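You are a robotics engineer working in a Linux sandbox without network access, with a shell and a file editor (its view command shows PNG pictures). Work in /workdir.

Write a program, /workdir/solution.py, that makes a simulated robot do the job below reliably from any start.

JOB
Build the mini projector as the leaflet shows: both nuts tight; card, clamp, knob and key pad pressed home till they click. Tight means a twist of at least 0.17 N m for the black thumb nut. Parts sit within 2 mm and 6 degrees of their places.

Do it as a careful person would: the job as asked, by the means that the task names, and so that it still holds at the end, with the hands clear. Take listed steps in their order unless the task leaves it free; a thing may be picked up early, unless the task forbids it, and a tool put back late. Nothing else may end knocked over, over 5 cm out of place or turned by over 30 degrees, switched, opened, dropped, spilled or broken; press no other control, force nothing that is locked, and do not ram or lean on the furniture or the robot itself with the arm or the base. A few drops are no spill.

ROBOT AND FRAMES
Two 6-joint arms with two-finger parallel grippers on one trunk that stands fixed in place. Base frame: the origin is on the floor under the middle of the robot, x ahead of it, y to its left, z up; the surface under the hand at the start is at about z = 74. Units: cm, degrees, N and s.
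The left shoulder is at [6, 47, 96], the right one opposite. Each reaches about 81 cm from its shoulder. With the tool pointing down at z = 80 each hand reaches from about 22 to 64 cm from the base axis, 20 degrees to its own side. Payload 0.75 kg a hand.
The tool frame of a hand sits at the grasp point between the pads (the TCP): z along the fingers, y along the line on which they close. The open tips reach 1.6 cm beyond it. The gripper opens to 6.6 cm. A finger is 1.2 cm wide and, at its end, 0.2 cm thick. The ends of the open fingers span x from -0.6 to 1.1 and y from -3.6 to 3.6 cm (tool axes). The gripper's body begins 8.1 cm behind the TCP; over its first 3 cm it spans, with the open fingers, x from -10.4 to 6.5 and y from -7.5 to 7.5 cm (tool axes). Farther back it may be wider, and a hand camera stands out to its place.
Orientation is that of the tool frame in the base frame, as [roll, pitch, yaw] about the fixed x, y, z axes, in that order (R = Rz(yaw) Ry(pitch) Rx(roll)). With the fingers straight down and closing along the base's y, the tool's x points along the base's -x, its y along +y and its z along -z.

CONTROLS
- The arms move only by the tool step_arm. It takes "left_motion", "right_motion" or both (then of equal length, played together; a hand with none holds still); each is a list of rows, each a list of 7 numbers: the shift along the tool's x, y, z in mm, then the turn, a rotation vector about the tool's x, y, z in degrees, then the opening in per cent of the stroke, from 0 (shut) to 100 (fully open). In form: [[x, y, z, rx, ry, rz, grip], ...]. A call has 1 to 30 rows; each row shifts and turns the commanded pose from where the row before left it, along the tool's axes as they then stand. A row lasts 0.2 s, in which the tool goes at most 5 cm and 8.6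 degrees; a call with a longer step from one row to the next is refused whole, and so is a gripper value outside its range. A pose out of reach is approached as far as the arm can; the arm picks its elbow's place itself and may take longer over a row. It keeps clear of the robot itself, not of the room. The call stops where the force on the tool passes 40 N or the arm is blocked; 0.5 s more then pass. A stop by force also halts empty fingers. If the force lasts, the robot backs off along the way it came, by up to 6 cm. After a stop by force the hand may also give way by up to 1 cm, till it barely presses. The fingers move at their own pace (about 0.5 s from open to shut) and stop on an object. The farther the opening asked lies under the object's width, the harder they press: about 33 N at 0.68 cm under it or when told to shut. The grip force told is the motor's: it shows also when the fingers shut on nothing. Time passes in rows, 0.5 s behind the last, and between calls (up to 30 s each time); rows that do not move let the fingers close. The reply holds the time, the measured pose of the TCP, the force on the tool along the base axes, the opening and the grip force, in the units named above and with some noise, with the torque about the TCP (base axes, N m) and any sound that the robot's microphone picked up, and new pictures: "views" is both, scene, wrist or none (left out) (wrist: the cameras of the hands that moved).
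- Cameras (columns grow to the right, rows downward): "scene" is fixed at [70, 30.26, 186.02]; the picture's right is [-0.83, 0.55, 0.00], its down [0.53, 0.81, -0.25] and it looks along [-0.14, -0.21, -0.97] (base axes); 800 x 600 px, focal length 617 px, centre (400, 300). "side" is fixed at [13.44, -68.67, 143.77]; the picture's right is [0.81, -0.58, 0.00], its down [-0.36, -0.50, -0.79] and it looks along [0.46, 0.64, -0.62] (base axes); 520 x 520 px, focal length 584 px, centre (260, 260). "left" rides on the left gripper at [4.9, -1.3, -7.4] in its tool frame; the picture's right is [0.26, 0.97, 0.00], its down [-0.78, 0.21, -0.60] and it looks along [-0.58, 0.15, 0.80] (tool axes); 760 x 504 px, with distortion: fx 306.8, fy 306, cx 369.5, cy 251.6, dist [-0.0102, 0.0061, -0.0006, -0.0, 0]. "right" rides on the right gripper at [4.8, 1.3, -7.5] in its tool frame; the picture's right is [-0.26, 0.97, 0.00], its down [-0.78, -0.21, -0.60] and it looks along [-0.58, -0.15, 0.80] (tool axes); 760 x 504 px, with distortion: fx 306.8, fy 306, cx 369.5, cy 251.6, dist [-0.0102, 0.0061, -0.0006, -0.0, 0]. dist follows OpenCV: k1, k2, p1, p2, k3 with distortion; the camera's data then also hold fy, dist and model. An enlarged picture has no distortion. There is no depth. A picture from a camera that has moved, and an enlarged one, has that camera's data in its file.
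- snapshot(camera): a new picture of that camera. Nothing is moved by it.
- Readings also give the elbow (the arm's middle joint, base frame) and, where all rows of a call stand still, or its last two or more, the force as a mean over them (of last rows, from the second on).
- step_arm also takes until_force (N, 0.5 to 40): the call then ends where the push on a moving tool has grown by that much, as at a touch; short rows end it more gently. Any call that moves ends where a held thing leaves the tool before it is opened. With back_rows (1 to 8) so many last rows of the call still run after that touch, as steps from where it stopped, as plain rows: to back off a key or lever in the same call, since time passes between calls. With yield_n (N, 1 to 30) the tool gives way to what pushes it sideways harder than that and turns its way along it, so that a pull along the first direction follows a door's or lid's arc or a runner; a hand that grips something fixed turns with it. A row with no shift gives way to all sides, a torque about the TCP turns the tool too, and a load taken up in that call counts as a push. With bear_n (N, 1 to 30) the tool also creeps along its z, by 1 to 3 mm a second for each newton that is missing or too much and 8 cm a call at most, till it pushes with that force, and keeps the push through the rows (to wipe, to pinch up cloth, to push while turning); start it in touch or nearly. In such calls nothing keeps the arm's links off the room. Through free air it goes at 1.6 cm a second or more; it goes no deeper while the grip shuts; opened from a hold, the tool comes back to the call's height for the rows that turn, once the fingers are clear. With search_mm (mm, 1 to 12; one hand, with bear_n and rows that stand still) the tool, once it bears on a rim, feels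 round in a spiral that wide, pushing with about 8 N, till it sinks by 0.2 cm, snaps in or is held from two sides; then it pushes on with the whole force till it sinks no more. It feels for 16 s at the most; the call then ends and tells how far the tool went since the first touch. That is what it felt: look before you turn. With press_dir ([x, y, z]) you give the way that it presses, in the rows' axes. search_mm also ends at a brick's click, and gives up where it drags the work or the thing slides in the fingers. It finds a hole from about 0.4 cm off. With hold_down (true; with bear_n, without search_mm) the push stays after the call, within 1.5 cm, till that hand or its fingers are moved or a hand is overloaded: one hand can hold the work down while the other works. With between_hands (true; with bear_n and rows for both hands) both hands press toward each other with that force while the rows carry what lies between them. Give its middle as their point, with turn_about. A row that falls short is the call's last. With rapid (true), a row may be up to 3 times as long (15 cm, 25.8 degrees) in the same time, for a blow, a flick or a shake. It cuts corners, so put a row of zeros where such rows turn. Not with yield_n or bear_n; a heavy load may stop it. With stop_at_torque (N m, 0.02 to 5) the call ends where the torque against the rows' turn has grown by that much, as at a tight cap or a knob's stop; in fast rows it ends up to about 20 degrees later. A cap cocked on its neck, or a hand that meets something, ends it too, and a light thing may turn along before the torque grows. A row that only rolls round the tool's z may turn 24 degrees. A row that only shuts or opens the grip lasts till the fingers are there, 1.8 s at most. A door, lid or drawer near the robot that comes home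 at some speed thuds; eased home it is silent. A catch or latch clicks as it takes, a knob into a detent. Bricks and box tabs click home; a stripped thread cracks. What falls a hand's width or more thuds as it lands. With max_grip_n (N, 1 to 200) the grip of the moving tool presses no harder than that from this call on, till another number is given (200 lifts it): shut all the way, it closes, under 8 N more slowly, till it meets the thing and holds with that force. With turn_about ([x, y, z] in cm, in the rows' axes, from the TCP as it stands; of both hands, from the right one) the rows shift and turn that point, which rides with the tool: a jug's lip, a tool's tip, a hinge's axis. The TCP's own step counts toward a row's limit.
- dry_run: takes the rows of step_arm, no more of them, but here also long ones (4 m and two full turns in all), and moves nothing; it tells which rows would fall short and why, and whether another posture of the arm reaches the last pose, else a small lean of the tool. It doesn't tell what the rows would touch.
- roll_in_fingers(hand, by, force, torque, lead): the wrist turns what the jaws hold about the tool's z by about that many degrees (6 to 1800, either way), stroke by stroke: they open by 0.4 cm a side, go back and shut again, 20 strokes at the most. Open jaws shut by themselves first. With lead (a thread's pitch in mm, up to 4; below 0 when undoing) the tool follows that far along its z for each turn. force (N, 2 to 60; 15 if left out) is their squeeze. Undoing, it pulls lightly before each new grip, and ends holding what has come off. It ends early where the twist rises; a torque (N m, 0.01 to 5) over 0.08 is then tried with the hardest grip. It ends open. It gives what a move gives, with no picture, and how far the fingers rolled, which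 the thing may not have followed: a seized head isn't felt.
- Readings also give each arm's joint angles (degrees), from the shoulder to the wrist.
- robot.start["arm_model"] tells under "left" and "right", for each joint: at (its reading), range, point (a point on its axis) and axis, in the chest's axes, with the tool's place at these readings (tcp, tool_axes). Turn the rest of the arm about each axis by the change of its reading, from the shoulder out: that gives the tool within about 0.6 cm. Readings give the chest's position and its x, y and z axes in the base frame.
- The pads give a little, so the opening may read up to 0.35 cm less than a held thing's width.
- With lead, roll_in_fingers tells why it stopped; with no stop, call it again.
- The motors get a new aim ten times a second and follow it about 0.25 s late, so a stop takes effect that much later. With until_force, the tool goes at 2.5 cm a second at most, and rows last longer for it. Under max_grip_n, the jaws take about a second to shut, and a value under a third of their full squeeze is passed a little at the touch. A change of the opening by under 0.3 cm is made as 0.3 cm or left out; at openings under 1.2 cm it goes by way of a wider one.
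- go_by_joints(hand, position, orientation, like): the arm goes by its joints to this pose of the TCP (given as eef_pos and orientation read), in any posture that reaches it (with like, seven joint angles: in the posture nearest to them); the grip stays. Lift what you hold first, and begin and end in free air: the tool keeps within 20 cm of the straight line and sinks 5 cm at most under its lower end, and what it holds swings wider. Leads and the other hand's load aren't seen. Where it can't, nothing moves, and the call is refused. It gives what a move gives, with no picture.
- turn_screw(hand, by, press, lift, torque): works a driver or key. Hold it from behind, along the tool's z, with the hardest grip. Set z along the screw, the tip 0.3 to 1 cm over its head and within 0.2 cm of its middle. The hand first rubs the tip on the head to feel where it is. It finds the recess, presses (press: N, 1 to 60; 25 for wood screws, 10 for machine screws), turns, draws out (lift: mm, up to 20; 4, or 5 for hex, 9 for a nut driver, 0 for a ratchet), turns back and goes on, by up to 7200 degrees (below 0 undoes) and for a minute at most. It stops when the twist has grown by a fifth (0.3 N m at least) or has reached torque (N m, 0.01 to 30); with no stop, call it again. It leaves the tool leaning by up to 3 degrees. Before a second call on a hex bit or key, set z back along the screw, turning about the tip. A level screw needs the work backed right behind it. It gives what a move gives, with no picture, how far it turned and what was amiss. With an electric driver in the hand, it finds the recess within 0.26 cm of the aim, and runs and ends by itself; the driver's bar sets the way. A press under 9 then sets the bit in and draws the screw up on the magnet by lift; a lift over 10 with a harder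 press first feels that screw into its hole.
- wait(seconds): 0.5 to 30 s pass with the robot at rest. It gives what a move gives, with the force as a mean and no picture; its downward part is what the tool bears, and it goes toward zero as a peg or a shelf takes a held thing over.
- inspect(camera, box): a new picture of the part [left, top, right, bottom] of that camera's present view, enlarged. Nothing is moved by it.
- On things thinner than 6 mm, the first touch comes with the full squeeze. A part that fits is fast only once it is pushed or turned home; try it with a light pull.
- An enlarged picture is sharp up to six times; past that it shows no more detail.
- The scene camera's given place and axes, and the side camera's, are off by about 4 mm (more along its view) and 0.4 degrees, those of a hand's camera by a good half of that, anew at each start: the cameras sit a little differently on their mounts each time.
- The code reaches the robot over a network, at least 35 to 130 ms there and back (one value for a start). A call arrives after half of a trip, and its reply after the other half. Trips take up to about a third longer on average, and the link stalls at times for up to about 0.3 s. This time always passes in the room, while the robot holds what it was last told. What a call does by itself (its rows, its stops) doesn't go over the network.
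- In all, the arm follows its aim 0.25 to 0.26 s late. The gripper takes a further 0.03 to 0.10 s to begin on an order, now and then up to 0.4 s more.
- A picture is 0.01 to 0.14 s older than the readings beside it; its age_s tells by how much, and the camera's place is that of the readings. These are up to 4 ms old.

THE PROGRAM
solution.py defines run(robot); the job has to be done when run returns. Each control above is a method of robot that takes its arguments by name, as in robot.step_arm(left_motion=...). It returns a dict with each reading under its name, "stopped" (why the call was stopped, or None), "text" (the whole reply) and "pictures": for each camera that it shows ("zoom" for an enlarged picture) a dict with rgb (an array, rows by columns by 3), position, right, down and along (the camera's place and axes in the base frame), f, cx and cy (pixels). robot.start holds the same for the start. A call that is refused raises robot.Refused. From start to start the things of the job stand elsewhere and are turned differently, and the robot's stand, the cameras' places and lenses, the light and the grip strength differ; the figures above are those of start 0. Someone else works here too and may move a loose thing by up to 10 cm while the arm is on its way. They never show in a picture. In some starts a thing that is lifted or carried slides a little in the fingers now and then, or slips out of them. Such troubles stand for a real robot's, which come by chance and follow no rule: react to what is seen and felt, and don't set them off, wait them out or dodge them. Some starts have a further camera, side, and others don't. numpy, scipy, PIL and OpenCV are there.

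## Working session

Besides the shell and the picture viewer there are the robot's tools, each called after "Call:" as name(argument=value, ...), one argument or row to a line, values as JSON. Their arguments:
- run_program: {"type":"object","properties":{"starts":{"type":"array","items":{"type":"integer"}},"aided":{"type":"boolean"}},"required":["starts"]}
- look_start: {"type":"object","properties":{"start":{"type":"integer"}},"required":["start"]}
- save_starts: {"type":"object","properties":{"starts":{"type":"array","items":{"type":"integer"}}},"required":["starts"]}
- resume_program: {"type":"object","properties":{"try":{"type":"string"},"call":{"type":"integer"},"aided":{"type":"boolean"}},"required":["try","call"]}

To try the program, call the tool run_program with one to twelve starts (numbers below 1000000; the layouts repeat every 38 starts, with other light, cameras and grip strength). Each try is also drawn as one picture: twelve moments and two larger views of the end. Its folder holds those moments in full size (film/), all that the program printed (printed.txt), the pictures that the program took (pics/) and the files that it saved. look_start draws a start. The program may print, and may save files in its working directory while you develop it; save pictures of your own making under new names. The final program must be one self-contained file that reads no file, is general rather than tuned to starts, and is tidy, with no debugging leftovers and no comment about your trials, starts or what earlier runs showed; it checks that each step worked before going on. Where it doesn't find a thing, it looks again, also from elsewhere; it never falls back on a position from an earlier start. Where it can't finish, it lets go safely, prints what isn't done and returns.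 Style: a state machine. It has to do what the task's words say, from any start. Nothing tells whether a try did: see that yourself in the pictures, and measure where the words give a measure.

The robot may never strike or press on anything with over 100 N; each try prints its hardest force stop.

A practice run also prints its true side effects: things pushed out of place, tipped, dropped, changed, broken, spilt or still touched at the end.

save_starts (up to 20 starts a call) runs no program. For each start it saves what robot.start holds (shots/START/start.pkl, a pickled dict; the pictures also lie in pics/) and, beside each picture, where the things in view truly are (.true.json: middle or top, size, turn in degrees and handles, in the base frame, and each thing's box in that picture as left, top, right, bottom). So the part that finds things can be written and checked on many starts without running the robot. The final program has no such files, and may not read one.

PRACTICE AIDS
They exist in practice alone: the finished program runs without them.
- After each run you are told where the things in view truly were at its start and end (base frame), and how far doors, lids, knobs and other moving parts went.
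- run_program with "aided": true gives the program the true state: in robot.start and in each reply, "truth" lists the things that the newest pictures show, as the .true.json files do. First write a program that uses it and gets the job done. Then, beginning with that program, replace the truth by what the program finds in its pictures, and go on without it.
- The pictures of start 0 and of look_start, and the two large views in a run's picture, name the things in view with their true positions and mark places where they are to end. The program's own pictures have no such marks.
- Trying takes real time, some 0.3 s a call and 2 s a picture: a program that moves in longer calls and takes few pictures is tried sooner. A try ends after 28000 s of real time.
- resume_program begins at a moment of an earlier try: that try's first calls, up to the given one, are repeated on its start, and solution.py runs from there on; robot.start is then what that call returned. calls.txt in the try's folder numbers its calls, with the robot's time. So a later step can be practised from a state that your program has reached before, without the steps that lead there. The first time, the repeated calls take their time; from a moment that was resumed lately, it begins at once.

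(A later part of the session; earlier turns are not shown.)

```bash
cd /workdir && cat src/40_vision.py
```

```text
# ---------------------------------------------------------------- pictures and model fitting

class View:
    """A distortion-free picture and the frame of its camera (x right, y down, z ahead)."""

    def __init__(self, picture, camera):
        self.rgb = np.ascontiguousarray(picture["rgb"][..., :3])
        self.f = float(picture["f"])
        self.centre = np.array([picture["cx"], picture["cy"]], float) - 0.5
        self.size = np.array(self.rgb.shape[1::-1])
        self.camera, self.levels = camera, {}

    @property
    def pose(self):
        return self.camera.pose

    def pixels(self, local):
        return local[..., :2] / np.maximum(local[..., 2:], 0.05) * self.f + self.centre

    def project(self, points):
        return self.pixels(apply(inv(self.pose), points))

    def inside(self, uv, margin=2):
        return ((uv >= margin) & (uv <= self.size - 1 - margin)).all(-1)

    def on_plane(self, uv, z):
        """Where the rays of these pixels meet a level plane."""
        uv = np.asarray(uv, float)
        rays = np.concatenate([(uv - self.centre) / self.f, np.ones(uv.shape[:-1] + (1,))], -1) @ self.pose[:3, :3].T
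        return self.pose[:3, 3] + rays * ((z - self.pose[2, 3]) / np.minimum(rays[..., 2:], -1e-3))

    def scale_at(self, point):
        """Pixels to the centimetre at this place."""
        return self.f / max(1.0, apply(inv(self.pose), point)[2])

    def frozen(self):
        """This view with its camera fixed where it now is."""
        view = copy.copy(self)
        view.camera = types.SimpleNamespace(pose=self.pose)
        return view

    def shrunk(self, factor):
        rgb = cv2.resize(self.rgb, None, fx=factor, fy=factor, interpolation=cv2.INTER_AREA)
        cx, cy = (self.centre + 0.5) * factor
        return View({"rgb": rgb, "f": self.f * factor, "cx": cx, "cy": cy}, self.camera)

    def tones(self, blur):
        """The picture's log colours, smoothed by so many pixels."""
        blur = round(blur * 2) / 2
        if blur not in self.levels:
            self.levels[blur] = tone(cv2.GaussianBlur(self.rgb.astype(np.float32), (0, 0), blur))
        return self.levels[blur]

    def cloth(self):
        """The tone that the blue table cloth has in this picture."""
        some = self.tones(1.0)[::3, ::3]
        blue = (some[..., 1] < -0.2) & (some[..., 2] < 0.1 - 0.25 * some[..., 1])
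        return np.median(some[blue], axis=0) if blue.mean() > 0.03 else tone(CLOTH)

    def departure(self):
        return self.tones(0.5) - self.cloth

    def table(self):
        """The corners, in the base frame, of as much of the table as the view shows."""
        cloth = (np.linalg.norm(self.departure[..., 1:], axis=2) < 0.16).astype(np.uint8)
        cloth = cv2.morphologyEx(cloth, cv2.MORPH_OPEN, np.ones((7, 7), np.uint8))
        _, labels, stats, _ = cv2.connectedComponentsWithStats(cloth)
        wide = 1 + np.flatnonzero(stats[1:, 4] >= 0.15 * stats[1:, 4].max(initial=1))
        rows, columns = np.nonzero(np.isin(labels, wide)[::2, ::2])
        points = self.on_plane(2.0 * np.c_[columns, rows], TABLE)[:, :2] if len(rows) else np.zeros((0, 2))
        points = points[np.abs(points - (50, 0)).max(1) < 80].astype(np.float32)
        return cv2.convexHull(points)[:, 0] if len(points) else points

    def lookup(self, uv, blur):
        flat = uv.reshape(len(uv), -1, 2).astype(np.float32)
        found = cv2.remap(self.tones(blur), flat, None, cv2.INTER_LINEAR, borderMode=cv2.BORDER_REPLICATE)
        return found.reshape(uv.shape[:-1] + (3,))


def camera_pose(picture):
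    u, _, v = np.linalg.svd(np.array([picture["right"], picture["down"], picture["along"]], float).T)
    T = shift(*picture["position"])
    T[:3, :3] = u @ v
    return T


TONE_AXES = np.array([[0.45, 0.45, 0.45], [0.9, 0.0, -0.9], [-0.55, 1.1, -0.55]], np.float32)


def tone(rgb):
    """Lightness and two colour opponents, on a log scale so that light and colour cast are offsets."""
    logs = np.log(np.asarray(rgb, np.float32) + 10)
    return cv2.transform(logs, TONE_AXES) if logs.ndim == 3 else logs @ TONE_AXES.T


def cast(view, items, uv):
    """What the pixels would show of the (shape, pose) items: item index or -1, face, depth, colour."""
    rays = np.c_[(uv - view.centre) / view.f, np.ones(len(uv))].astype(np.float32)
    depth, owner, face = np.full(len(uv), np.inf, np.float32), np.full(len(uv), -1), np.zeros(len(uv), int)
    if not len(uv):
        return owner, face, depth, np.zeros((0, 3))
    u, v = np.ascontiguousarray(uv.T)
    to_camera = inv(view.pose)
    for k, (shape, pose) in enumerate(items):
        T = to_camera @ pose
        local = apply(T, shape.vertices)
        corners, starts = view.pixels(local), shape.vertex_start[:-1]
        lows, highs = np.minimum.reduceat(corners, starts), np.maximum.reduceat(corners, starts)
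        seen = (np.maximum.reduceat(local[:, 2], starts) > 0.1) & (lows < uv.max(0)).all(1) & (highs > uv.min(0)).all(1)
        normals = (shape.planes[:, :3] @ T[:3, :3].T).astype(np.float32)
        outside = (shape.planes[:, 3] - normals @ T[:3, 3]).astype(np.float32)
        for s in np.flatnonzero(seen):
            index = np.flatnonzero((u >= lows[s, 0]) & (u <= highs[s, 0]) & (v >= lows[s, 1]) & (v <= highs[s, 1]))
            if not len(index):
                continue
            a, b = shape.face_start[s], shape.face_start[s + 1]
            slope = normals[a:b] @ rays[index].T
            reach = -outside[a:b, None] / np.where(slope == 0, 1e-9, slope)
            entry = np.where(slope < 0, reach, -np.inf)
            near = entry.max(0)
            hit = (near < np.where(slope < 0, np.inf, reach).min(0)) & (near > 0) & (near < depth[index] - 1e-3)
            index = index[hit]
            depth[index], owner[index], face[index] = near[hit], k, a + entry[:, hit].argmax(0)
    colour = np.tile(np.array(CLOTH, float), (len(uv), 1))
    for k, (shape, pose) in enumerate(items):
        faces = face[owner == k]
        colour[owner == k] = shape.colours[faces] * (0.68 + 0.32 * shape.planes[faces, :3] @ pose[2, :3])[:, None]
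    return owner, face, depth, colour


class Outline:
    """The edges of a posed shape that a view should show, with the colour step expected across each.
    Where the hue changes, lightness is trusted less."""

    def __init__(self, view, shape, pose, others, limit, side=1.3, only=None):
        T = inv(view.pose) @ pose
        facing = ((inv(T)[:3, 3] - shape.samples)[:, None] * shape.normals).sum(2) > 0
        local = apply(T, shape.samples)
        uv = view.pixels(local)
        wanted = np.where(shape.smooth, facing[:, 0] != facing[:, 1], facing.any(1))
        if only is not None:
            wanted &= only(shape.samples)
        index = np.flatnonzero(wanted & (local[:, 2] > 1) & view.inside(uv, 3))
        index = index[thin(len(index), 3 * limit)]
        local, uv = local[index], uv[index]
        run = view.pixels(local + 0.01 * shape.tangents[index] @ T[:3, :3].T) - uv
        normal = unit(run[:, ::-1] * [1, -1])
        owner, face, _, colour = cast(view, [(shape, pose)] + others, np.vstack([uv - side * normal, uv + side * normal]))
        solid = np.digitize(face, shape.face_start).reshape(2, -1)
        own = (owner == 0).reshape(2, -1) & (solid == np.digitize(shape.links[index, 2], shape.face_start))
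        tones = tone(colour).reshape(2, -1, 3)
        trust = np.ones((len(uv), 3), np.float32)
        trust[:, 0] = 1 / np.hypot(1, np.linalg.norm((tones[1] - tones[0])[:, 1:], axis=1) / 0.25)
        step = (tones[1] - tones[0]) * trust
        strength = np.linalg.norm(step, axis=1)
        lengthwise = np.linalg.norm(run, axis=1) * local[:, 2] / view.f > 0.002
        keep = np.flatnonzero(own.any(0) & (strength > 0.1) & lengthwise)
        keep = keep[thin(len(keep), limit)]
        self.view, self.index, self.uv, self.normal = view, index[keep], uv[keep], normal[keep]
        self.step, self.strength = unit(step[keep]).astype(np.float32), strength[keep]
        self.trust, self.weight = trust[keep, None], np.clip(self.strength / 0.4, 0.3, 1.5)
        self.scale = view.f / local[keep, 2]
        axes = view.pose[:3, :3].T
        slide = (axes[None, :2] - (local[keep, :2] / local[keep, 2:])[:, :, None] * axes[2]) * self.scale[:, None, None]
        lever = (shape.samples[self.index] - shape.centre) @ pose[:3, :3].T
        self.motion = np.concatenate([slide, np.cross(lever[:, None], slide)], 2)

    def response(self, uv, blur):
        """How well the picture shows each edge at its places uv (edges x places x 2), from 0 to 1."""
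        reach = self.normal[:, None] * (0.5 + blur)
        seen = (self.view.lookup(uv + reach, blur) - self.view.lookup(uv - reach, blur)) * self.trust
        agree = np.maximum(np.einsum("nkc,nc->nk", seen, self.step), 0)
        agree *= agree ** 2 / (np.einsum("nkc,nkc->nk", seen, seen) + 1e-6)
        return agree ** 2 / (agree ** 2 + (0.03 + 0.2 * self.strength[:, None]) ** 2), agree


def thin(count, limit):
    return np.arange(count) if count <= limit else np.sort(np.random.default_rng(0).choice(count, limit, False))


def nudged(shape, pose, delta):
    """The pose shifted, and turned about the shape's centre, in the frame's own axes."""
    centre = apply(pose, shape.centre)
    return shift(*centre) @ from_twist(delta) @ shift(*-centre) @ pose


def offset(shape, start, pose):
    centre = apply(start, shape.centre)
    return to_twist(shift(*-centre) @ pose @ inv(start) @ shift(*centre))


def spread(move, rise, tilt, spin):
    """Covariance of a pose from its deviations: level and upright in cm, tilt and spin in degrees."""
    return np.diag(np.square([move, move, rise, tilt * DEG, tilt * DEG, spin * DEG]))


def rough_poses(view, shape, pose, cov, others, count, only=None):
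    """The few best alignments found by an annealed search through the prior."""
    edges = Outline(view, shape, pose, others, 160, only=only)
    if len(edges.uv) < 8:
        return []
    root = np.linalg.cholesky(cov)
    motion = (edges.motion @ root).astype(np.float32)
    cells = 20
    cell = max(1.0, 3.0 * np.sqrt((motion ** 2).sum(2)).max(1).mean() / cells)
    grid = np.stack(np.meshgrid(*[np.arange(-cells, cells + 1)] * 2), -1).reshape(-1, 2).astype(np.float32) * cell
    places = edges.uv[:, None].astype(np.float32) + grid
    width = 2 * cells + 1
    patch = (edges.response(places, max(1.0, 0.5 * cell))[0] * (edges.weight / edges.weight.sum())[:, None])
    patch = patch.reshape(-1, width).astype(np.float32)
    wide = cv2.blur(cv2.dilate(patch, np.ones((3, 3), np.uint8)), (3, 3))
    base = (np.arange(len(motion)) * width * width).astype(np.int32)
    steps_u, steps_v = motion[:, 0].T / cell, motion[:, 1].T / cell

    def rate(trials, table):
        u = np.clip(trials @ steps_u + (cells + 0.5), 0, width - 1).astype(np.int32)
        v = np.clip(trials @ steps_v + (cells + 0.5), 0, width - 1).astype(np.int32)
        return table.ravel().take(base + v * width + u).sum(1) - 0.004 * (trials ** 2).sum(1)

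    rng = np.random.default_rng(1)
    metric = np.einsum("nia,nib->ab", motion, motion) / len(motion) / cell ** 2
    trials = (rng.standard_normal((2500, 6)) * 1.25).astype(np.float32)
    trials[0] = 0
    for size, table, kept in ((None, wide, 40), (1.5, wide, 16), (0.9, patch, 8), (0.5, patch, count)):
        if size:
            jitter = np.linalg.cholesky(np.linalg.inv(metric / size ** 2 + 4 * np.eye(6)))
            copies = np.repeat(trials, 1000 // len(trials), 0)
            trials = np.vstack([trials, copies + rng.standard_normal(copies.shape) @ jitter.T]).astype(np.float32)
        scores = rate(trials, table)
        best = []
        while len(best) < kept and scores.max() > -1:
            best.append((scores.max(), trials[scores.argmax()]))
            apart = trials - best[-1][1]
            scores[((apart @ metric) * apart).sum(1) < 9] = -1
        trials = np.array([t for _, t in best])
    return [nudged(shape, pose, root @ t) for score, t in best if score > 0.72 * best[0][0]]


class Fit:
    """A fitted pose with its covariance, the prior it began from, and a merit: about the share of edges found."""

    def __init__(self, pose, cov=None, start=None, prior=None, merit=0.0):
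        self.pose, self.cov, self.start, self.prior, self.merit = pose, cov, start, prior, merit


def edge_matches(edges, reach):
    """Candidate places along each edge's normal and how strongly the picture supports them."""
    pitch = max(0.5, reach / 12)
    steps = np.arange(-reach, reach + 0.01, pitch)
    level, raw = edges.response(edges.uv[:, None] + steps[None, :, None] * edges.normal[:, None], max(1.0, pitch))
    before, middle, after = raw[:, :-2], raw[:, 1:-1], raw[:, 2:]
    peak = (middle >= before) & (middle > after)
    fine = 0.5 * (before - after) / np.minimum(before - 2 * middle + after, -1e-6)
    return steps[1:-1] + pitch * np.where(peak, fine, 0), level[:, 1:-1] * peak


def refine(view, shape, pose, start, cov, others, reaches, limit=400, only=None):
    """Robust least squares on the edges, with the prior (start, cov)."""
    prior = np.linalg.inv(cov)
    for reach in reaches:
        edges = Outline(view, shape, pose, others, limit, only=only)
        if len(edges.uv) < 8:
            return Fit(pose)
        places, support = edge_matches(edges, reach)
        rows = np.einsum("ni,nia->na", edges.normal, edges.motion)
        weight, slack = edges.weight, 0.7 + 0.008 * edges.scale
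        drift, delta = offset(shape, start, pose), np.zeros(6)
        for width in np.geomspace(max(reach / 2.5, 1.0), max(reach / 8, 0.5), 7):
            sigma = np.maximum(width, slack)
            error = places - (rows @ delta)[:, None]
            odds = support * np.exp(-0.5 * (error / sigma[:, None]) ** 2)
            total = odds.sum(1)
            w = weight * total / (total + 0.15) / sigma ** 2 * min(1.0, 100 / len(rows))
            info = (rows.T * w) @ rows + prior
            pull = (odds * error).sum(1) / (total + 1e-9)
            delta = delta + np.linalg.solve(info, rows.T @ (w * pull) - prior @ (drift + delta))
        pose = nudged(shape, pose, delta)
    drift = offset(shape, start, pose)
    quality = float((weight * odds.max(1)).sum() / weight.sum())
    return Fit(pose, np.linalg.inv(info), start, cov, quality * len(rows) / (len(rows) + 10) - 0.002 * drift @ prior @ drift)


def fit(view, shape, start, cov, others=(), riders=(), count=3, only=None):
    """Aligns a shape with the view. Others stay where they are; riders move with the shape."""
    def context(pose):
        return list(others) + [(s, pose @ T) for s, T in riders]

    rough = rough_poses(view, shape, start, cov, context(start), count, only)
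    tried = [refine(view, shape, T, start, cov, context(T), (9,), 200, only) for T in rough]
    if not tried:
        return Fit(start)
    best = max(tried, key=lambda f: f.merit)
    return refine(view, shape, best.pose, start, cov, context(best.pose), (6, 3.5), only=only)
```

```bash
cd /workdir && cat src/55_arm.py; cat dev/ld.py dev/ed.py; ls runs | tail -30
```

```text
# ---------------------------------------------------------------- arms

RUN_IN = 1.2


class Trouble(Exception):
    """A step did not work out; the state machine looks again and retries."""


def pose_of(reply, hand):
    T = shift(*reply[hand + "_eef_pos"])
    T[:3, :3] = Rotation.from_euler("xyz", reply[hand + "_orientation"], degrees=True).as_matrix()
    return T


def line(A, B, step=2.5):
    """Poses from A (left out) to B, slowing toward the end."""
    distance, angle = gap(A, B)
    count = math.ceil(1.5 * max(distance / step, angle / 6.0, 0.1))
    return [blend(A, B, 1 - (1 - (i + 1) / count) ** 1.5) for i in range(count)]


class Arm:
    """Moves the true tool pose, making up for the joints' offsets, sag and friction."""

    SAG = np.array([0.0, -0.115, -0.14, -0.8, -0.8, 0.0])
    FRICTION = np.array([0.25, 0.7, 0.4, 0.12, 0.15, 0.3])
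    STICKY = np.array([0.2, 0.2, 0.2, 0.06, 0.06, 0.3])
    RUN_UP = np.array([0.35, 0.4, 0.35, 0.25, 0.25, 0.6])
    STIFFNESS = np.array([2.0, 4.3, 2.1, 0.43, 1.0, 0.3])
    WRIST = np.array([0, 0, 0, 1, 1, 1])
    FLEX = spread(0.025, 0.025, 0.1, 0.06)

    def __init__(self, robot, belief, hand):
        self.robot, self.hand = robot, hand
        self.joints = Joints(belief, hand)
        self.tool = Frame(belief, self.joints, np.eye(4), self.FLEX)
        self.aim, self.grip, self.heard = None, FULL_OPENING, ""
        self.way, self.bias, self.slant, self.height, self.up = np.ones(6), np.zeros(3), np.zeros(6), 0.0, UP
        self.calibrated = self.parked = False
        self.adrift = True
        self.take(robot.start)
        self.mount = inv(pose_of(robot.start, hand)) @ camera_pose(robot.start["pictures"][hand])
        self.camera = Frame(belief, self.tool, self.mount, spread(0.2, 0.25, 0.15, 0.15))

    @property
    def pose(self):
        return self.tool.pose

    @property
    def roll(self):
        return MIRROR[self.hand] * self.joints.read[5]

    def shoulder_torque(self, weight):
        """What the shoulder has to bear (N m) with this weight (N) in the hand."""
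        return gravity_torques(self.hand, self.joints.read)[1] - weight * jacobian(self.hand, self.joints.read)[2, 1] / 100

    def hand_items(self):
        return [(jaws(round(self.opening, 1)), self.pose), (PALM, self.pose)]

    def link_items(self):
        frames = link_frames(self.hand, self.joints.read)
        return [(UPPER_LINK, frames[1]), (FORE_LINK, frames[2])]

    def take(self, reply):
        self.reply, self.opening = reply, reply[self.hand + "_opening"]
        self.force = np.array(reply.get(self.hand + "_mean force", reply[self.hand + "_contact_force"]))
        self.twist = -pose_of(reply, self.hand)[:3, 2] @ reply[self.hand + "_wrist_torque"]
        self.heard += reply["text"]
        read = inverse(self.hand, pose_of(reply, self.hand))
        told = np.delete(reply[self.hand + "_joint angles"], 2)
        self.follow(read if np.abs(read - told).max() < 3 else told)
        if reply["stopped"]:
            sag = self.SAG * gravity_torques(self.hand, self.joints.read)
            self.aim = forward(self.hand, self.joints.read + sag - np.clip(sag, -self.FRICTION, self.FRICTION))
            self.bias, self.adrift = np.zeros(3), True
        return reply

    def follow(self, read):
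        before = self.joints.pose
        self.joints.take(read)
        distance, angle = gap(before, self.joints.pose)
        keep = math.exp(-distance / 25 - angle / 60)
        self.tool.fade(keep, self.FLEX)
        self.tool.local = from_twist(keep * to_twist(self.tool.local))

    def angles(self, pose):
        """The joint readings at which the tool truly has this pose."""
        q = inverse(self.hand, pose @ inv(self.tool.local))
        if np.isnan(q).any():
            raise Trouble("a pose is out of reach")
        return q - self.joints.offsets - Joints.BENDING * gravity_torques(self.hand, q)

    def aim_for(self, q):
        """The pose to command so that the joints, turning the way they do, come to rest at these readings."""
        return shift(*self.bias) @ forward(self.hand, q + self.SAG * gravity_torques(self.hand, q) + self.FRICTION * self.way)

    def row(self, step):
        self.aim = self.aim @ from_twist(step)
        return [*step[:3] * 10, *step[3:] / DEG, min(100.0, 100 * self.grip / FULL_OPENING)]

    def rows_to(self, aims):
        rows = []
        for target in aims:
            distance, angle = gap(self.aim, target)
            for left in range(math.ceil(max(distance / 4.8, angle / 8.3, 0.5)), 0, -1):
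                rows.append(self.row(to_twist(inv(self.aim) @ target) / left))
        return rows

    def roll_rows(self, degrees, pace):
        count = math.ceil(abs(degrees) / pace)
        return [self.row(np.r_[0, 0, 0, 0, 0, degrees / count * DEG]) for _ in range(count)]

    def play(self, rows, **options):
        """Runs rows; returns why they were stopped, if they were."""
        self.parked = False
        for first in range(0, len(rows), 30):
            motion = {self.hand + "_motion": np.array(rows[first:first + 30]).tolist()}
            if self.take(self.robot.step_arm(**motion, **options))["stopped"]:
                break
        return self.reply["stopped"]

    def send(self, aims, **options):
        if self.play(self.rows_to(aims), **options):
            raise Trouble("the %s arm %s" % (self.hand, self.reply["stopped"]))

    def jump(self, pose):
        """Goes by the joints through free air. That makes the commanded pose known again, as it is not after a stop."""
        q, self.bias = self.angles(pose), np.zeros(3)
        aim = self.aim_for(q)
        angles = Rotation.from_matrix(aim[:3, :3]).as_euler("xyz", degrees=True)
        reply = self.robot.go_by_joints(hand=self.hand, position=aim[:3, 3].tolist(), orientation=angles.tolist(),
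                                        like=np.insert(q, 2, 0).tolist())
        self.aim, self.adrift = aim, False
        self.take(reply)

    def aims_along(self, path):
        """Commands for a path of joint readings. A joint that would have to turn back only a little stays."""
        expected, aims = self.joints.read, []
        for q in path:
            moves = ((q - expected) * self.way > 0) | (np.abs(q - expected) > self.STICKY)
            self.way = np.where(moves, np.sign(q - expected), self.way)
            expected = np.where(moves, q, expected)
            aims.append(self.aim_for(expected))
        return aims

    def glide(self, poses, **options):
        """Follows true tool poses."""
        self.send(self.aims_along([self.angles(pose) for pose in poses]), **options)

    def leaning(self, pose, force):
        """The command that keeps the tool at a pose while it bears straight down with this force."""
        q = self.angles(pose)
        torques = -force * jacobian(self.hand, q)[2] / 100
        self.way = np.where(np.abs(torques) > 0.3 * self.STIFFNESS * self.FRICTION, np.sign(torques), self.way)
        return self.aim_for(q + torques / self.STIFFNESS)

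    def slanted(self, gate, height):
        return self.angles(raised(gate, height, self.up)) - np.clip(height / RUN_IN, 0, 1.4) * self.slant

    def line_up(self, gate, path, scale=1.0, up=UP):
        """Follows a path to above a gate pose and starts down toward it. Each joint gets a run-up, so that it
        keeps turning one way from here on and its friction stays the same."""
        self.up, natural = up, self.angles(gate) - self.angles(raised(gate, RUN_IN, up))
        way = np.where(np.abs(natural) > 0.06, np.sign(natural), self.way)
        self.slant, self.height = scale * way * np.maximum(self.RUN_UP - np.abs(natural), 0), 1.5 * RUN_IN
        aims = self.aims_along([self.angles(pose) - 1.4 * self.slant for pose in path + [raised(gate, self.height, up)]])
        self.way = way
        self.creep(gate, RUN_IN, 0.8, aims)

    def creep(self, gate, height, gain=0.0, lead=(), **options):
        """Sinks to this height over the gate, and learns with this gain how far the tool falls short of its aim."""
        heights = np.linspace(self.height, height, 1 + max(2, math.ceil(abs(self.height - height) / 0.35)))[1:]
        self.height = height
        self.send([*lead] + [self.aim_for(self.slanted(gate, h)) for h in heights], **options)
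        error = forward(self.hand, self.slanted(gate, height))[:3, 3] - forward(self.hand, self.joints.read)[:3, 3]
        note("servo", self, error)
        if np.linalg.norm(error) < (1.2 if lead else 0.7):
            self.bias = np.clip(self.bias + gain * error, -0.9, 0.9)

    def settle(self, pose):
        """Makes up for most of what the tool misses a pose by, but for no more than a few millimetres."""
        error = self.angles(pose) - self.joints.read
        error *= min(0.8, 0.4 / max(1e-6, np.linalg.norm(self.miss(pose))))
        way = np.where(np.abs(error) > self.STICKY, np.sign(error), self.way)
        change = np.where(error * way > 0, error, 0) + self.FRICTION * (way - self.way)
        self.way = way
        self.send([forward(self.hand, inverse(self.hand, self.aim) + change)] * 2)
        note("servo", self, self.miss(pose))

    def rock(self, pose, force, size):
        """Bears down at a pose while the wrist circles the tips by up to size (cm) and twists them to and fro."""
        q = inverse(self.hand, self.leaning(pose, force)) - self.FRICTION * self.way * self.WRIST
        self.way, aims = self.way * (1 - self.WRIST), []
        for k, share in enumerate(np.r_[np.linspace(0.25, 1, 7), np.ones(6), 0.7, 0.4, 0]):
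            swing = np.array([0, 0, 0, math.cos(k), math.sin(k), math.sin(1.4 * k)])
            reach = self.FRICTION + size / DEG / np.array([1, 1, 1, HAND_LENGTH * max(0.5, math.sin(q[4] * DEG)), HAND_LENGTH, 5.5])
            aims.append(forward(self.hand, q + share * swing * reach))
        self.send(aims)

    def miss(self, pose, point=(0, 0, TIP)):
        """How far a point that rides on the tool is from where this tool pose would put it."""
        return apply(pose, point) - apply(self.pose, point)

    def set_grip(self, opening, **options):
        self.grip = min(max(opening, 0.0), FULL_OPENING)
        self.send([self.aim] * 2, **options)
# load a saved job state: job=state('031_start18', call=None)
import sys,glob,re,types,os,numpy as np
src=''.join(open(f).read() for f in sorted(glob.glob('/workdir/src/[1-9]*.py')))+open('/workdir/dev/notes.py').read().replace("_OUT = open('log.txt', 'w')","_OUT = __import__('sys').stdout")
import __main__
exec(compile(src,'solution','exec'),__main__.__dict__)
G=__main__.__dict__
def state(run,call=None):
    fs=sorted(glob.glob('/workdir/runs/%s/s*.pkl'%run),key=lambda f:int(re.findall(r's(\d+)\.pkl',f)[0]))
    f=[x for x in fs if call is None or int(re.findall(r's(\d+)\.pkl',x)[0])<=call][-1]
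    proxy=G['_Proxy'](types.SimpleNamespace(start={},Refused=KeyError))
    job,proxy.start,c=G['_load'](f,proxy); G['_J'][0]=job; print('state',c)
    for t in job.world.things: t.__dict__.setdefault('doubtful',False); t.__dict__.setdefault('lost',False); t.__dict__.setdefault('least',1.0)
    job.world.__dict__.setdefault('phantoms',[])
    for v in proxy.start['pictures'].values(): v['rgb']=np.zeros(v['shape'],np.uint8)
    return job
def sub(path, old, new, count=1):
    path='/workdir/src/'+[f for f in __import__('os').listdir('/workdir/src') if f.startswith(str(path))][0] if isinstance(path,int) else path
    s=open(path).read()
    assert old in s, (path, old[:70])
    open(path,'w').write(s.replace(old,new,count))
def between(path, start, end, new):
    path='/workdir/src/'+[f for f in __import__('os').listdir('/workdir/src') if f.startswith(str(path))][0] if isinstance(path,int) else path
    s=open(path).read()
    a=s.index(start); b=s.index(end,a+1) if end else len(s)
    open(path,'w').write(s[:a]+new+s[b:])
036_start37
036_start4
036_start7
036_start8
037_start14
038_start0
038_start11
038_start14
038_start18
038_start2
038_start23
038_start25
038_start31
038_start37
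038_start4
038_start7
038_start8
039_start1
040_start76
040_start77
040_start78
040_start79
040_start80
040_start81
040_start82
040_start83
040_start84
040_start85
040_start86
040_start87
```

```bash
cd /workdir/dev && export OMP_NUM_THREADS=1 OPENBLAS_NUM_THREADS=1 && python short.py 040 && grep -n "chassis is not where" -B12 ../runs/040_start83/log.txt | cut -c1-200 | head -60; ls ../runs/040_start83/*.pkl | tr '\n' ' ' | sed 's#../runs/040_start83/##g'; cat notes.py | head -120
```

```text
76 t1157 cpu71 snaps 4 nuts ['2191/0.31', '2194/0.27'] | the projector is built | SWEEP; ROCK1:card; ROCK1:white; ROCK2:white*2
77 t1205 cpu85 snaps 4 nuts ['2175/0.29', '2201/0.27'] | the projector is built | c422 lift: right arm held thing left tool; push:knob
78 t1363 cpu90 snaps 4 nuts ['2242/0.25', '2173/0.27'] | the projector is built | ROCK1:lamp; ROCK1:blue; ROCK2:blue; c370 lift: left arm held thing left tool; ROCK1:cover; ROCK2:cover; c525 screw: nut is not tight yet; c775 heard: thud ; c775 carry: right arm held thing left tool; push:knob
79 t1084 cpu70 snaps 4 nuts ['2255/0.27', '2194/0.24'] | the projector is built | c426 screw: nut is not tight yet; ROCK1:knob
80 t1070 cpu89 snaps 4 nuts ['2193/0.25', '2162/0.27'] | the projector is built | SEATED white plate [0.3 -1.1 2.0] OFF; c288 choose: no way to take fan; c290 examine: fan is not where it was; SEATED fan [-0.1 -1.6 2.0] OFF
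81 t1242 cpu77 snaps 4 nuts ['2179/0.26', '2227/0.25'] | the projector is built | ROCK1:cover; ROCK2:cover; c451 verify: cover does not sit in its place; c524 screw: nut is not tight yet; push:knob
82 t1233 cpu84 snaps 4 nuts ['2190/0.29', '2174/0.27'] | the projector is built | c34 grasp: board has moved; c39 approach: board is not where it was; ROCK1:card; ROCK1:white; ROCK2:white; push:knob
83 t1672 cpu156 snaps 4 nuts ['2187/0.27', '2184/0.27'] | the projector is built | c168 grasp: funnel has moved; c173 approach: funnel is not where it was; c303 verify: white plate does not sit in its place; ROCK1:lens; ROCK2:lens; ROCK1:lens; ROCK2:lens; c437 verify: lens does not sit in its place; c482 insert: lens has turned in fingers; c494 insert: lens has turned in fingers; ROCK1:lens; c536 verify: lens does not sit in its place; c566 verify: lens does not sit in its place; c650 carry: chassis is not where it was; c657 carry: chassis is not where it was; push:keypad
84 t1224 cpu94 snaps 4 nuts ['2176/0.26', '2176/0.29'] | the projector is built | c67 grasp: knob has moved; c72 approach: knob is not where it was; ROCK1:card; c493 grasp: fingers do not get down to nut
85 t1078 cpu68 snaps 4 nuts ['2176/0.29', '2169/0.28'] | the projector is built | 
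86 t1261 cpu83 snaps 4 nuts ['2194/0.29', '2188/0.25'] | the projector is built | c58 approach: clamp is not where it was; ROCK1:board; ROCK1:lens*2; c373 insert: lens has turned in fingers; ROCK1:lens; ROCK2:lens; ROCK1:cover; ROCK2:cover; ROCK1:cover; ROCK2:cover
87 t1211 cpu72 snaps 4 nuts ['2195/0.28', '2193/0.26'] | the projector is built | ROCK1:card; ROCK1:lens; c451 carry: chassis is not where it was; ROCK1:cover; ROCK1:nut; push:keypad
736-   TRUTH c642 yellow lens clamp [40.1 40.1 76.4] -> [35.4 -1.6 77.2] tilt 0 yaw -90.0
737-   see #262 cover 0.60 d=[2.1 0.7 0.9] [-0.1 -0.2 0.2] err [3 6 1]
738-GRASP t=1113 cpu=136 c643
739-   servo [-2.8 -1.7 -0.6]
740-   see #263 cover 0.59 d=[0.7 -0.1 -0.1] [-0.1 -0.1 0.0] err [4 5 0]
741-   servo [0.2 -0.5 -0.0] [-0.5 -0.1 -0.6]
742-   grip 1.34 of 1.28 f=30.7
743-LIFT t=1120 cpu=137 c648
744-   see #264 cover 0.47 d=[0.4 -0.1 -0.4] [-0.2 0.1 0.0] err [4 5 -1]
745-CARRY t=1122 cpu=137 c650
746-   see #265 cover 0.56 d=[0.0 -0.0 0.1] [0.1 -0.1 -0.1] err [0 1 -1]
747-   see #266 chassis 0.00 d=[-0.0 -0.0 0.0] [0.0 0.0 0.0] err [-0 2 1]
748:carry: the chassis is not where it was
749-RECOVER t=1128 cpu=137 c652
750-CHOOSE t=1129 cpu=137 c653
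751-SURVEY t=1129 cpu=137 c653
752-   enter chassis 0.51 [37.5 4.4] -90
753-CHOOSE t=1139 cpu=138 c657
754-   plan cover right w1.3 lean0->(38,4)25
755-CARRY t=1139 cpu=138 c657
756-   see #267 cover 0.56 d=[-0.0 0.0 0.0] [0.1 -0.0 0.0] err [1 1 -1]
757-   see #268 chassis 0.00 d=[-0.0 0.0 0.0] [0.0 0.0 0.0] err [0 2 1]
758:carry: the chassis is not where it was
log.pkl s116.pkl s142.pkl s165.pkl s173.pkl s181.pkl s185.pkl s20.pkl s207.pkl s229.pkl s25.pkl s252.pkl s280.pkl s29.pkl s310.pkl s333.pkl s360.pkl s37.pkl s384.pkl s408.pkl s446.pkl s459.pkl s471.pkl s492.pkl s504.pkl s512.pkl s54.pkl s541.pkl s574.pkl s596.pkl s613.pkl s638.pkl s653.pkl s657.pkl s661.pkl s665.pkl s673.pkl s701.pkl s72.pkl s811.pkl s833.pkl s92.pkl s924.pkl s963.pkl s989.pkl views.pkl 

import pickle, io, os, time as _t, traceback
_N = [0]; _J = [None]; _SERVO = []; _T0 = _t.process_time(); _LOG = []; _VIEWS = []; _CALLS = [0]; _TRUTH = [[]]
_TN = dict(chassis='chassis', lamp='lamp', funnel='funnel', fan='fan', board='board', speaker='speaker', lens='projector lens', cover='cover', card='card', clamp='clamp', nut='nut', mirror='mirror', knob='knob', keypad='key', projector='#')
_TN.update({'white plate': 'grooved', 'orange plate': 'orange', 'blue plate': 'blue'})
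import builtins as _b
_OUT = open('log.txt', 'w')
def print(*a, flush=False): _b.print(*a, file=_OUT, flush=True)
def _f(v, n=2): return '[' + ' '.join('%.*f' % (n, x) for x in np.ravel(v)) + ']'
def _opt(name, default=None): return globals().get('DEV_' + name, default)
class _Proxy:
    def __init__(s, robot, start=None): s._r = robot; s.start = start or robot.start; s.Refused = robot.Refused
    def __getattr__(s, name):
        f = getattr(s._r, name)
        def call(**k):
            r = f(**k); _CALLS[0] += 1
            if 'truth' in r and r.get('pictures'): _TRUTH[0] = r['truth']; _moved(r['truth'])
            if name not in ('inspect', 'snapshot'):
                _LOG.append((_CALLS[0], name, k, {a: b for a, b in r.items() if a not in ('pictures', 'truth')}))
                extra = [l for l in r['text'].split('\n') if not l.startswith(('left_', 'right_', 'clock', 'chest', 'left joints', 'right joints', 'stops so far'))]
                if extra and name != 'go_by_joints': print('   TEXT c%d' % _CALLS[0], ' | '.join(extra)[:500])
            return r
        return call
def _true(t):
    c = [np.array(x['centre']) for x in _TRUTH[0] if _TN.get(t.name, '#') in x['name']]
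    return min(c, key=lambda p: np.linalg.norm(p - t.centre)) if c else None
def _ref(s):
    for n, k in KINDS.items():
        if k.shape is s: return n
    for n in ('PALM', 'PLATFORM', 'UPPER_LINK', 'FORE_LINK'):
        if globals()[n] is s: return n
    return ('jaws', round(2 * np.abs(s.solids[0].points[:, 1]).min(), 2))
def _shot(tag, view, shape, pose):
    _N[0] += 1
    im = (255 * (view.rgb / 255.) ** 0.7).astype(np.uint8); w = _J[0].world
    others = [(s, T) for s, T in w.occluders(view) if s is not shape or gap(T, pose)[0] > 1.5]
    for u in Outline(view, shape, pose, others, 900).uv: cv2.circle(im, (int(round(u[0])), int(round(u[1]))), 1, (255, 0, 0) if 'card' not in tag else (0, 255, 255), -1)
    cv2.putText(im, '%d %s' % (_N[0], tag), (5, 22), 0, 0.8, (255, 255, 0), 2)
    cv2.imwrite('o%03d.jpg' % _N[0], im[..., ::-1]); return _N[0]
class _P(pickle.Pickler):
    def persistent_id(s, o):
        if isinstance(o, _Proxy): return ('robot',)
        if isinstance(o, type) and globals().get(o.__name__) is o: return ('g', o.__name__)
        if isinstance(o, Kind): return ('k', [n for n, k in KINDS.items() if k is o][0])
        if isinstance(o, Shape) and _ref(o) in KINDS: return ('s', _ref(o))
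        if isinstance(o, Step): return ('t', [i for i, x in enumerate(LEAFLET_STEPS) if x is o][0])
def _load(path, proxy):
    class U(pickle.Unpickler):
        def persistent_load(s, p): return {'robot': lambda: proxy, 'g': lambda: globals()[p[1]], 'k': lambda: KINDS[p[1]], 's': lambda: KINDS[p[1]].shape, 't': lambda: LEAFLET_STEPS[p[1]]}[p[0]]()
    return U(open(path, 'rb')).load()
def _flush():
    pickle.dump(_LOG, open('log.pkl', 'wb')); pickle.dump(_VIEWS, open('views.pkl', 'wb'))
def _keep(n, t, v, F):
    if _opt('VIEWS'):
        w = _J[0].world; same = [x for x in _VIEWS if x['id'] == id(v) and x['call'] == _CALLS[0]]
        _VIEWS.append(dict(n=n, id=id(v), call=_CALLS[0], jpg=same[0]['jpg'] if same else cv2.imencode('.jpg', v.rgb, [1, 94, cv2.IMWRITE_JPEG_SAMPLING_FACTOR, 0x111111])[1], f=v.f, centre=v.centre, camera=v.pose, name=t.name, pose=t.pose,
                       parent=type(t.parent).__name__, doubt=w.doubt(v.camera, t, t.shape) if hasattr(v.camera, 'sway') else None, fit=F.pose, merit=F.merit, truth=_TRUTH[0], others=[(_ref(s), T) for s, T in w.occluders(v, t)], riders=[(x.name, inv(t.pose) @ x.pose) for x in w.riders(t)]))
_LAST = {}
def _moved(truth):
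    job = _J[0]
    for x in truth:
        c = np.array(x['centre']); old = _LAST.setdefault(x['name'], [])
        if old and min(np.linalg.norm(c - o) for o in old) > 0.45 and not (job and job.holding and _TN.get(job.thing.name, '#') in x['name']):
            print('   TRUTH c%d %s %s -> %s tilt %s yaw %s' % (_CALLS[0], x['name'], _f(min(old, key=lambda o: np.linalg.norm(c - o)), 1), _f(c, 1), x.get('tilt'), x.get('yaw')))
    for name in {x['name'] for x in truth}:
        if not (job and job.holding and _TN.get(job.thing.name, '#') in name): _LAST[name] = [np.array(x['centre']) for x in truth if x['name'] == name] + (_LAST[name][:3] if 'groov' in name else [])
def note(kind, *a):
    if kind != 'servo' and _SERVO: print('   servo', ' '.join(_SERVO)); _SERVO.clear()
    if kind == 'state':
        job = _J[0] = a[0]
        print('%s t=%.0f cpu=%.0f c%d' % (a[1].upper(), max(x.reply['clock'] for x in job.arms.values()), _t.process_time() - _T0, _CALLS[0]), flush=True)
        if a[1] == 'choose' and _opt('SAVE'):
            st = job.robot.start; st = dict(st, pictures={k: dict(v, rgb=np.broadcast_to(np.uint8(0), v['rgb'].shape)) for k, v in st['pictures'].items()})
            for v in st['pictures'].values(): v['shape'] = v.pop('rgb').shape
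            for x in job.arms.values(): x.reply = {k: v for k, v in x.reply.items() if k != 'pictures'}
            _P(open('s%d.pkl' % _CALLS[0], 'wb')).dump((job, st, _CALLS[0]))
        if a[1] == 'choose': _flush()
        if job.troubles > _opt('TROUBLES', 99) or _CALLS[0] > _opt('CALLS', 1600) or (job.steps and job.steps[0].name == _opt('UNTIL')): raise SystemExit
    elif kind == 'measure':
        t, v, F = a; d = offset(t.shape, t.pose, F.pose); w = _J[0].world; tr = _true(t)
        n = _shot('%s %.2f' % (t.name, F.merit), v, t.shape, F.pose)
        print('   see #%d %s %.2f d=%s %s' % (n, t.name, F.merit, _f(d[:3] * 10, 1), _f(d[3:] / DEG, 1)), '' if tr is None else 'err ' + _f(10 * (apply(F.pose, t.shape.centre) - tr), 0))
        _keep(n, t, v, F)
    elif kind == 'rivals':
        t, v, R = a; tr = [x for x in _TRUTH[0] if _TN.get(t.name, '#') in x['name']]; tr = min(tr, key=lambda x: np.linalg.norm(np.array(x['centre']) - t.centre), default={})
        n = _shot('%s rivals' % t.name, v, t.shape, R[0][1].pose if R else t.pose); _keep(n, t, v, R[0][1] if R else Fit(t.pose))
        if _VIEWS: _VIEWS[-1]['rivals'] = [(m, f.pose) for m, f in R]
        print('   RIVALS #%d %s' % (n, t.name), ' '.join('r%d:%.2f' % (t.kind.rest_near(f.pose)[0], m) for m, f in R[:4]), _f(apply(R[0][1].pose, t.shape.centre), 1) if R else '', '| tilt %.0f true' % (math.acos(np.clip(R[0][1].pose[2, 2], -1, 1)) / DEG if R else -1), tr.get('tilt'), tr.get('centre'))
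    elif kind == 'fingers': print('   fingers %.2f' % a[2].merit, _f(to_twist(inv(a[0].pose) @ a[2].pose)[:3]))
    elif kind == 'enter': print('   enter %s %.2f' % (a[0], a[3]), _f(a[2].pose[:2, 3], 1), round(heading(a[2].pose)))
    elif kind == 'bench': print('   bench %.1f -> %.1f' % a)
    elif kind == 'servo': _SERVO.append(_f(a[1] * 10, 1))
    elif kind == 'plan':
        print('   plan', a[0].thing.name, ' + '.join('%s w%.1f%s lean%.0f->(%.0f,%.0f)%.0f' % (l.hand, l.grip.width, '~' if l.grip.span > l.grip.width else '', math.acos(min(1, -(a[0].thing.pose @ l.grip.pose)[2, 2])) / DEG, *l.goal[:2, 3], math.acos(min(1, -(l.goal @ l.grip.pose)[2, 2])) / DEG) for l in a[1]))
    elif kind == 'grip': print('   grip %.2f of %.2f f=%s' % (a[0].arm.opening, a[0].leg.grip.width, a[0].arm.reply[a[0].arm.hand + '_gripper_force']))
    elif kind == 'descend': print('   DOWN h %.2f of %.2f xy%s F%s %s' % (a[1], a[2], _f(a[3][:2] * 10, 1), _f(a[0].arm.force, 0), 'RIM' if a[1] > a[2] - 0.25 else ''))
    elif kind == 'rock': print('   ROCK%d h %.2f -> %.2f xy%s F%s %s' % (a[1], a[2], a[0].height(), _f(a[0].arm.miss(a[0].goal(), a[0].thing.local[:3, 3])[:2] * 10, 1), _f(a[0].arm.force, 0), 'CLICK' if 'snap' in a[0].arm.heard else ''))
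    elif kind == 'audit':
        print('   audit %s %d of %d' % (a[0].name, a[1], a[2]))
    elif kind == 'stroke': x = a[0].arm; print('   stroke %.2f twist %.2f z %.2f q6 %.0f open %.2f f %s F%s' % (a[1], x.twist, x.pose[2, 3], x.joints.read[5], x.opening, x.reply[x.hand + '_gripper_force'], _f(x.force, 0)), _f(apply(inv(x.pose) @ a[0].host.pose, a[0].step.seat[:3, 3])), (a[2] or '')[30:70])
    elif kind == 'press': print('   press %d h %.2f F%s %s' % (a[1], a[2], _f(a[0].arm.force, 0), 'CLICK' if 'snap' in a[0].arm.heard else ''))
    elif kind == 'verify':
        t, v, snug, loose, e = a; n = _shot('%s %.2f' % (t.name, loose.merit), v, t.shape, loose.pose); _keep(n, t, v, loose)
        print('   VERIFY #%d %s snug %.2f loose %.2f %s %s' % (n, t.name, snug.merit, loose.merit, _f(e[:3] * 10, 1), _f(e[3:] / DEG, 1)))
    elif kind == 'seated':
        t = a[0].thing; c = [x for x in _TRUTH[0] if 'chassis' in x['name']]; tr = _true(t)
        if c and tr is not None:
            C = shift(*c[0]['centre'][:2], TABLE) @ turn(2, c[0]['yaw']); e = apply(inv(C), tr) - apply(inv(a[0].chassis.pose), t.centre)
            print('   SEATED %s %s%s' % (t.name, _f(e * 10, 1), ' OFF' if np.abs(e).max() > 0.2 else ''))
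    elif kind != 'guess': print('   ' + kind, *[_f(x) if isinstance(x, np.ndarray) else '%.2f' % x if isinstance(x, float) else x for x in a])
def run(robot):
    proxy = _Proxy(robot)
    try:
        if _opt('RESUME'):
            job, proxy.start, _CALLS[0] = _load('/workdir/runs/' + _opt('RESUME'), proxy)
            for v in proxy.start['pictures'].values(): v['rgb'] = np.zeros(v['shape'], np.uint8)
            for t in job.world.things: t.__dict__.setdefault('sought', False); t.__dict__.setdefault('doubtful', False); t.__dict__.setdefault('lost', not t.found); t.__dict__.setdefault('least', 1.0)
            job.__dict__.setdefault('turned', None); job.world.__dict__.setdefault('phantoms', [])
            job.survey = lambda: (job.__dict__.pop('survey'), job.choose)[1]; job.survey.__name__ = 'resumed'
```

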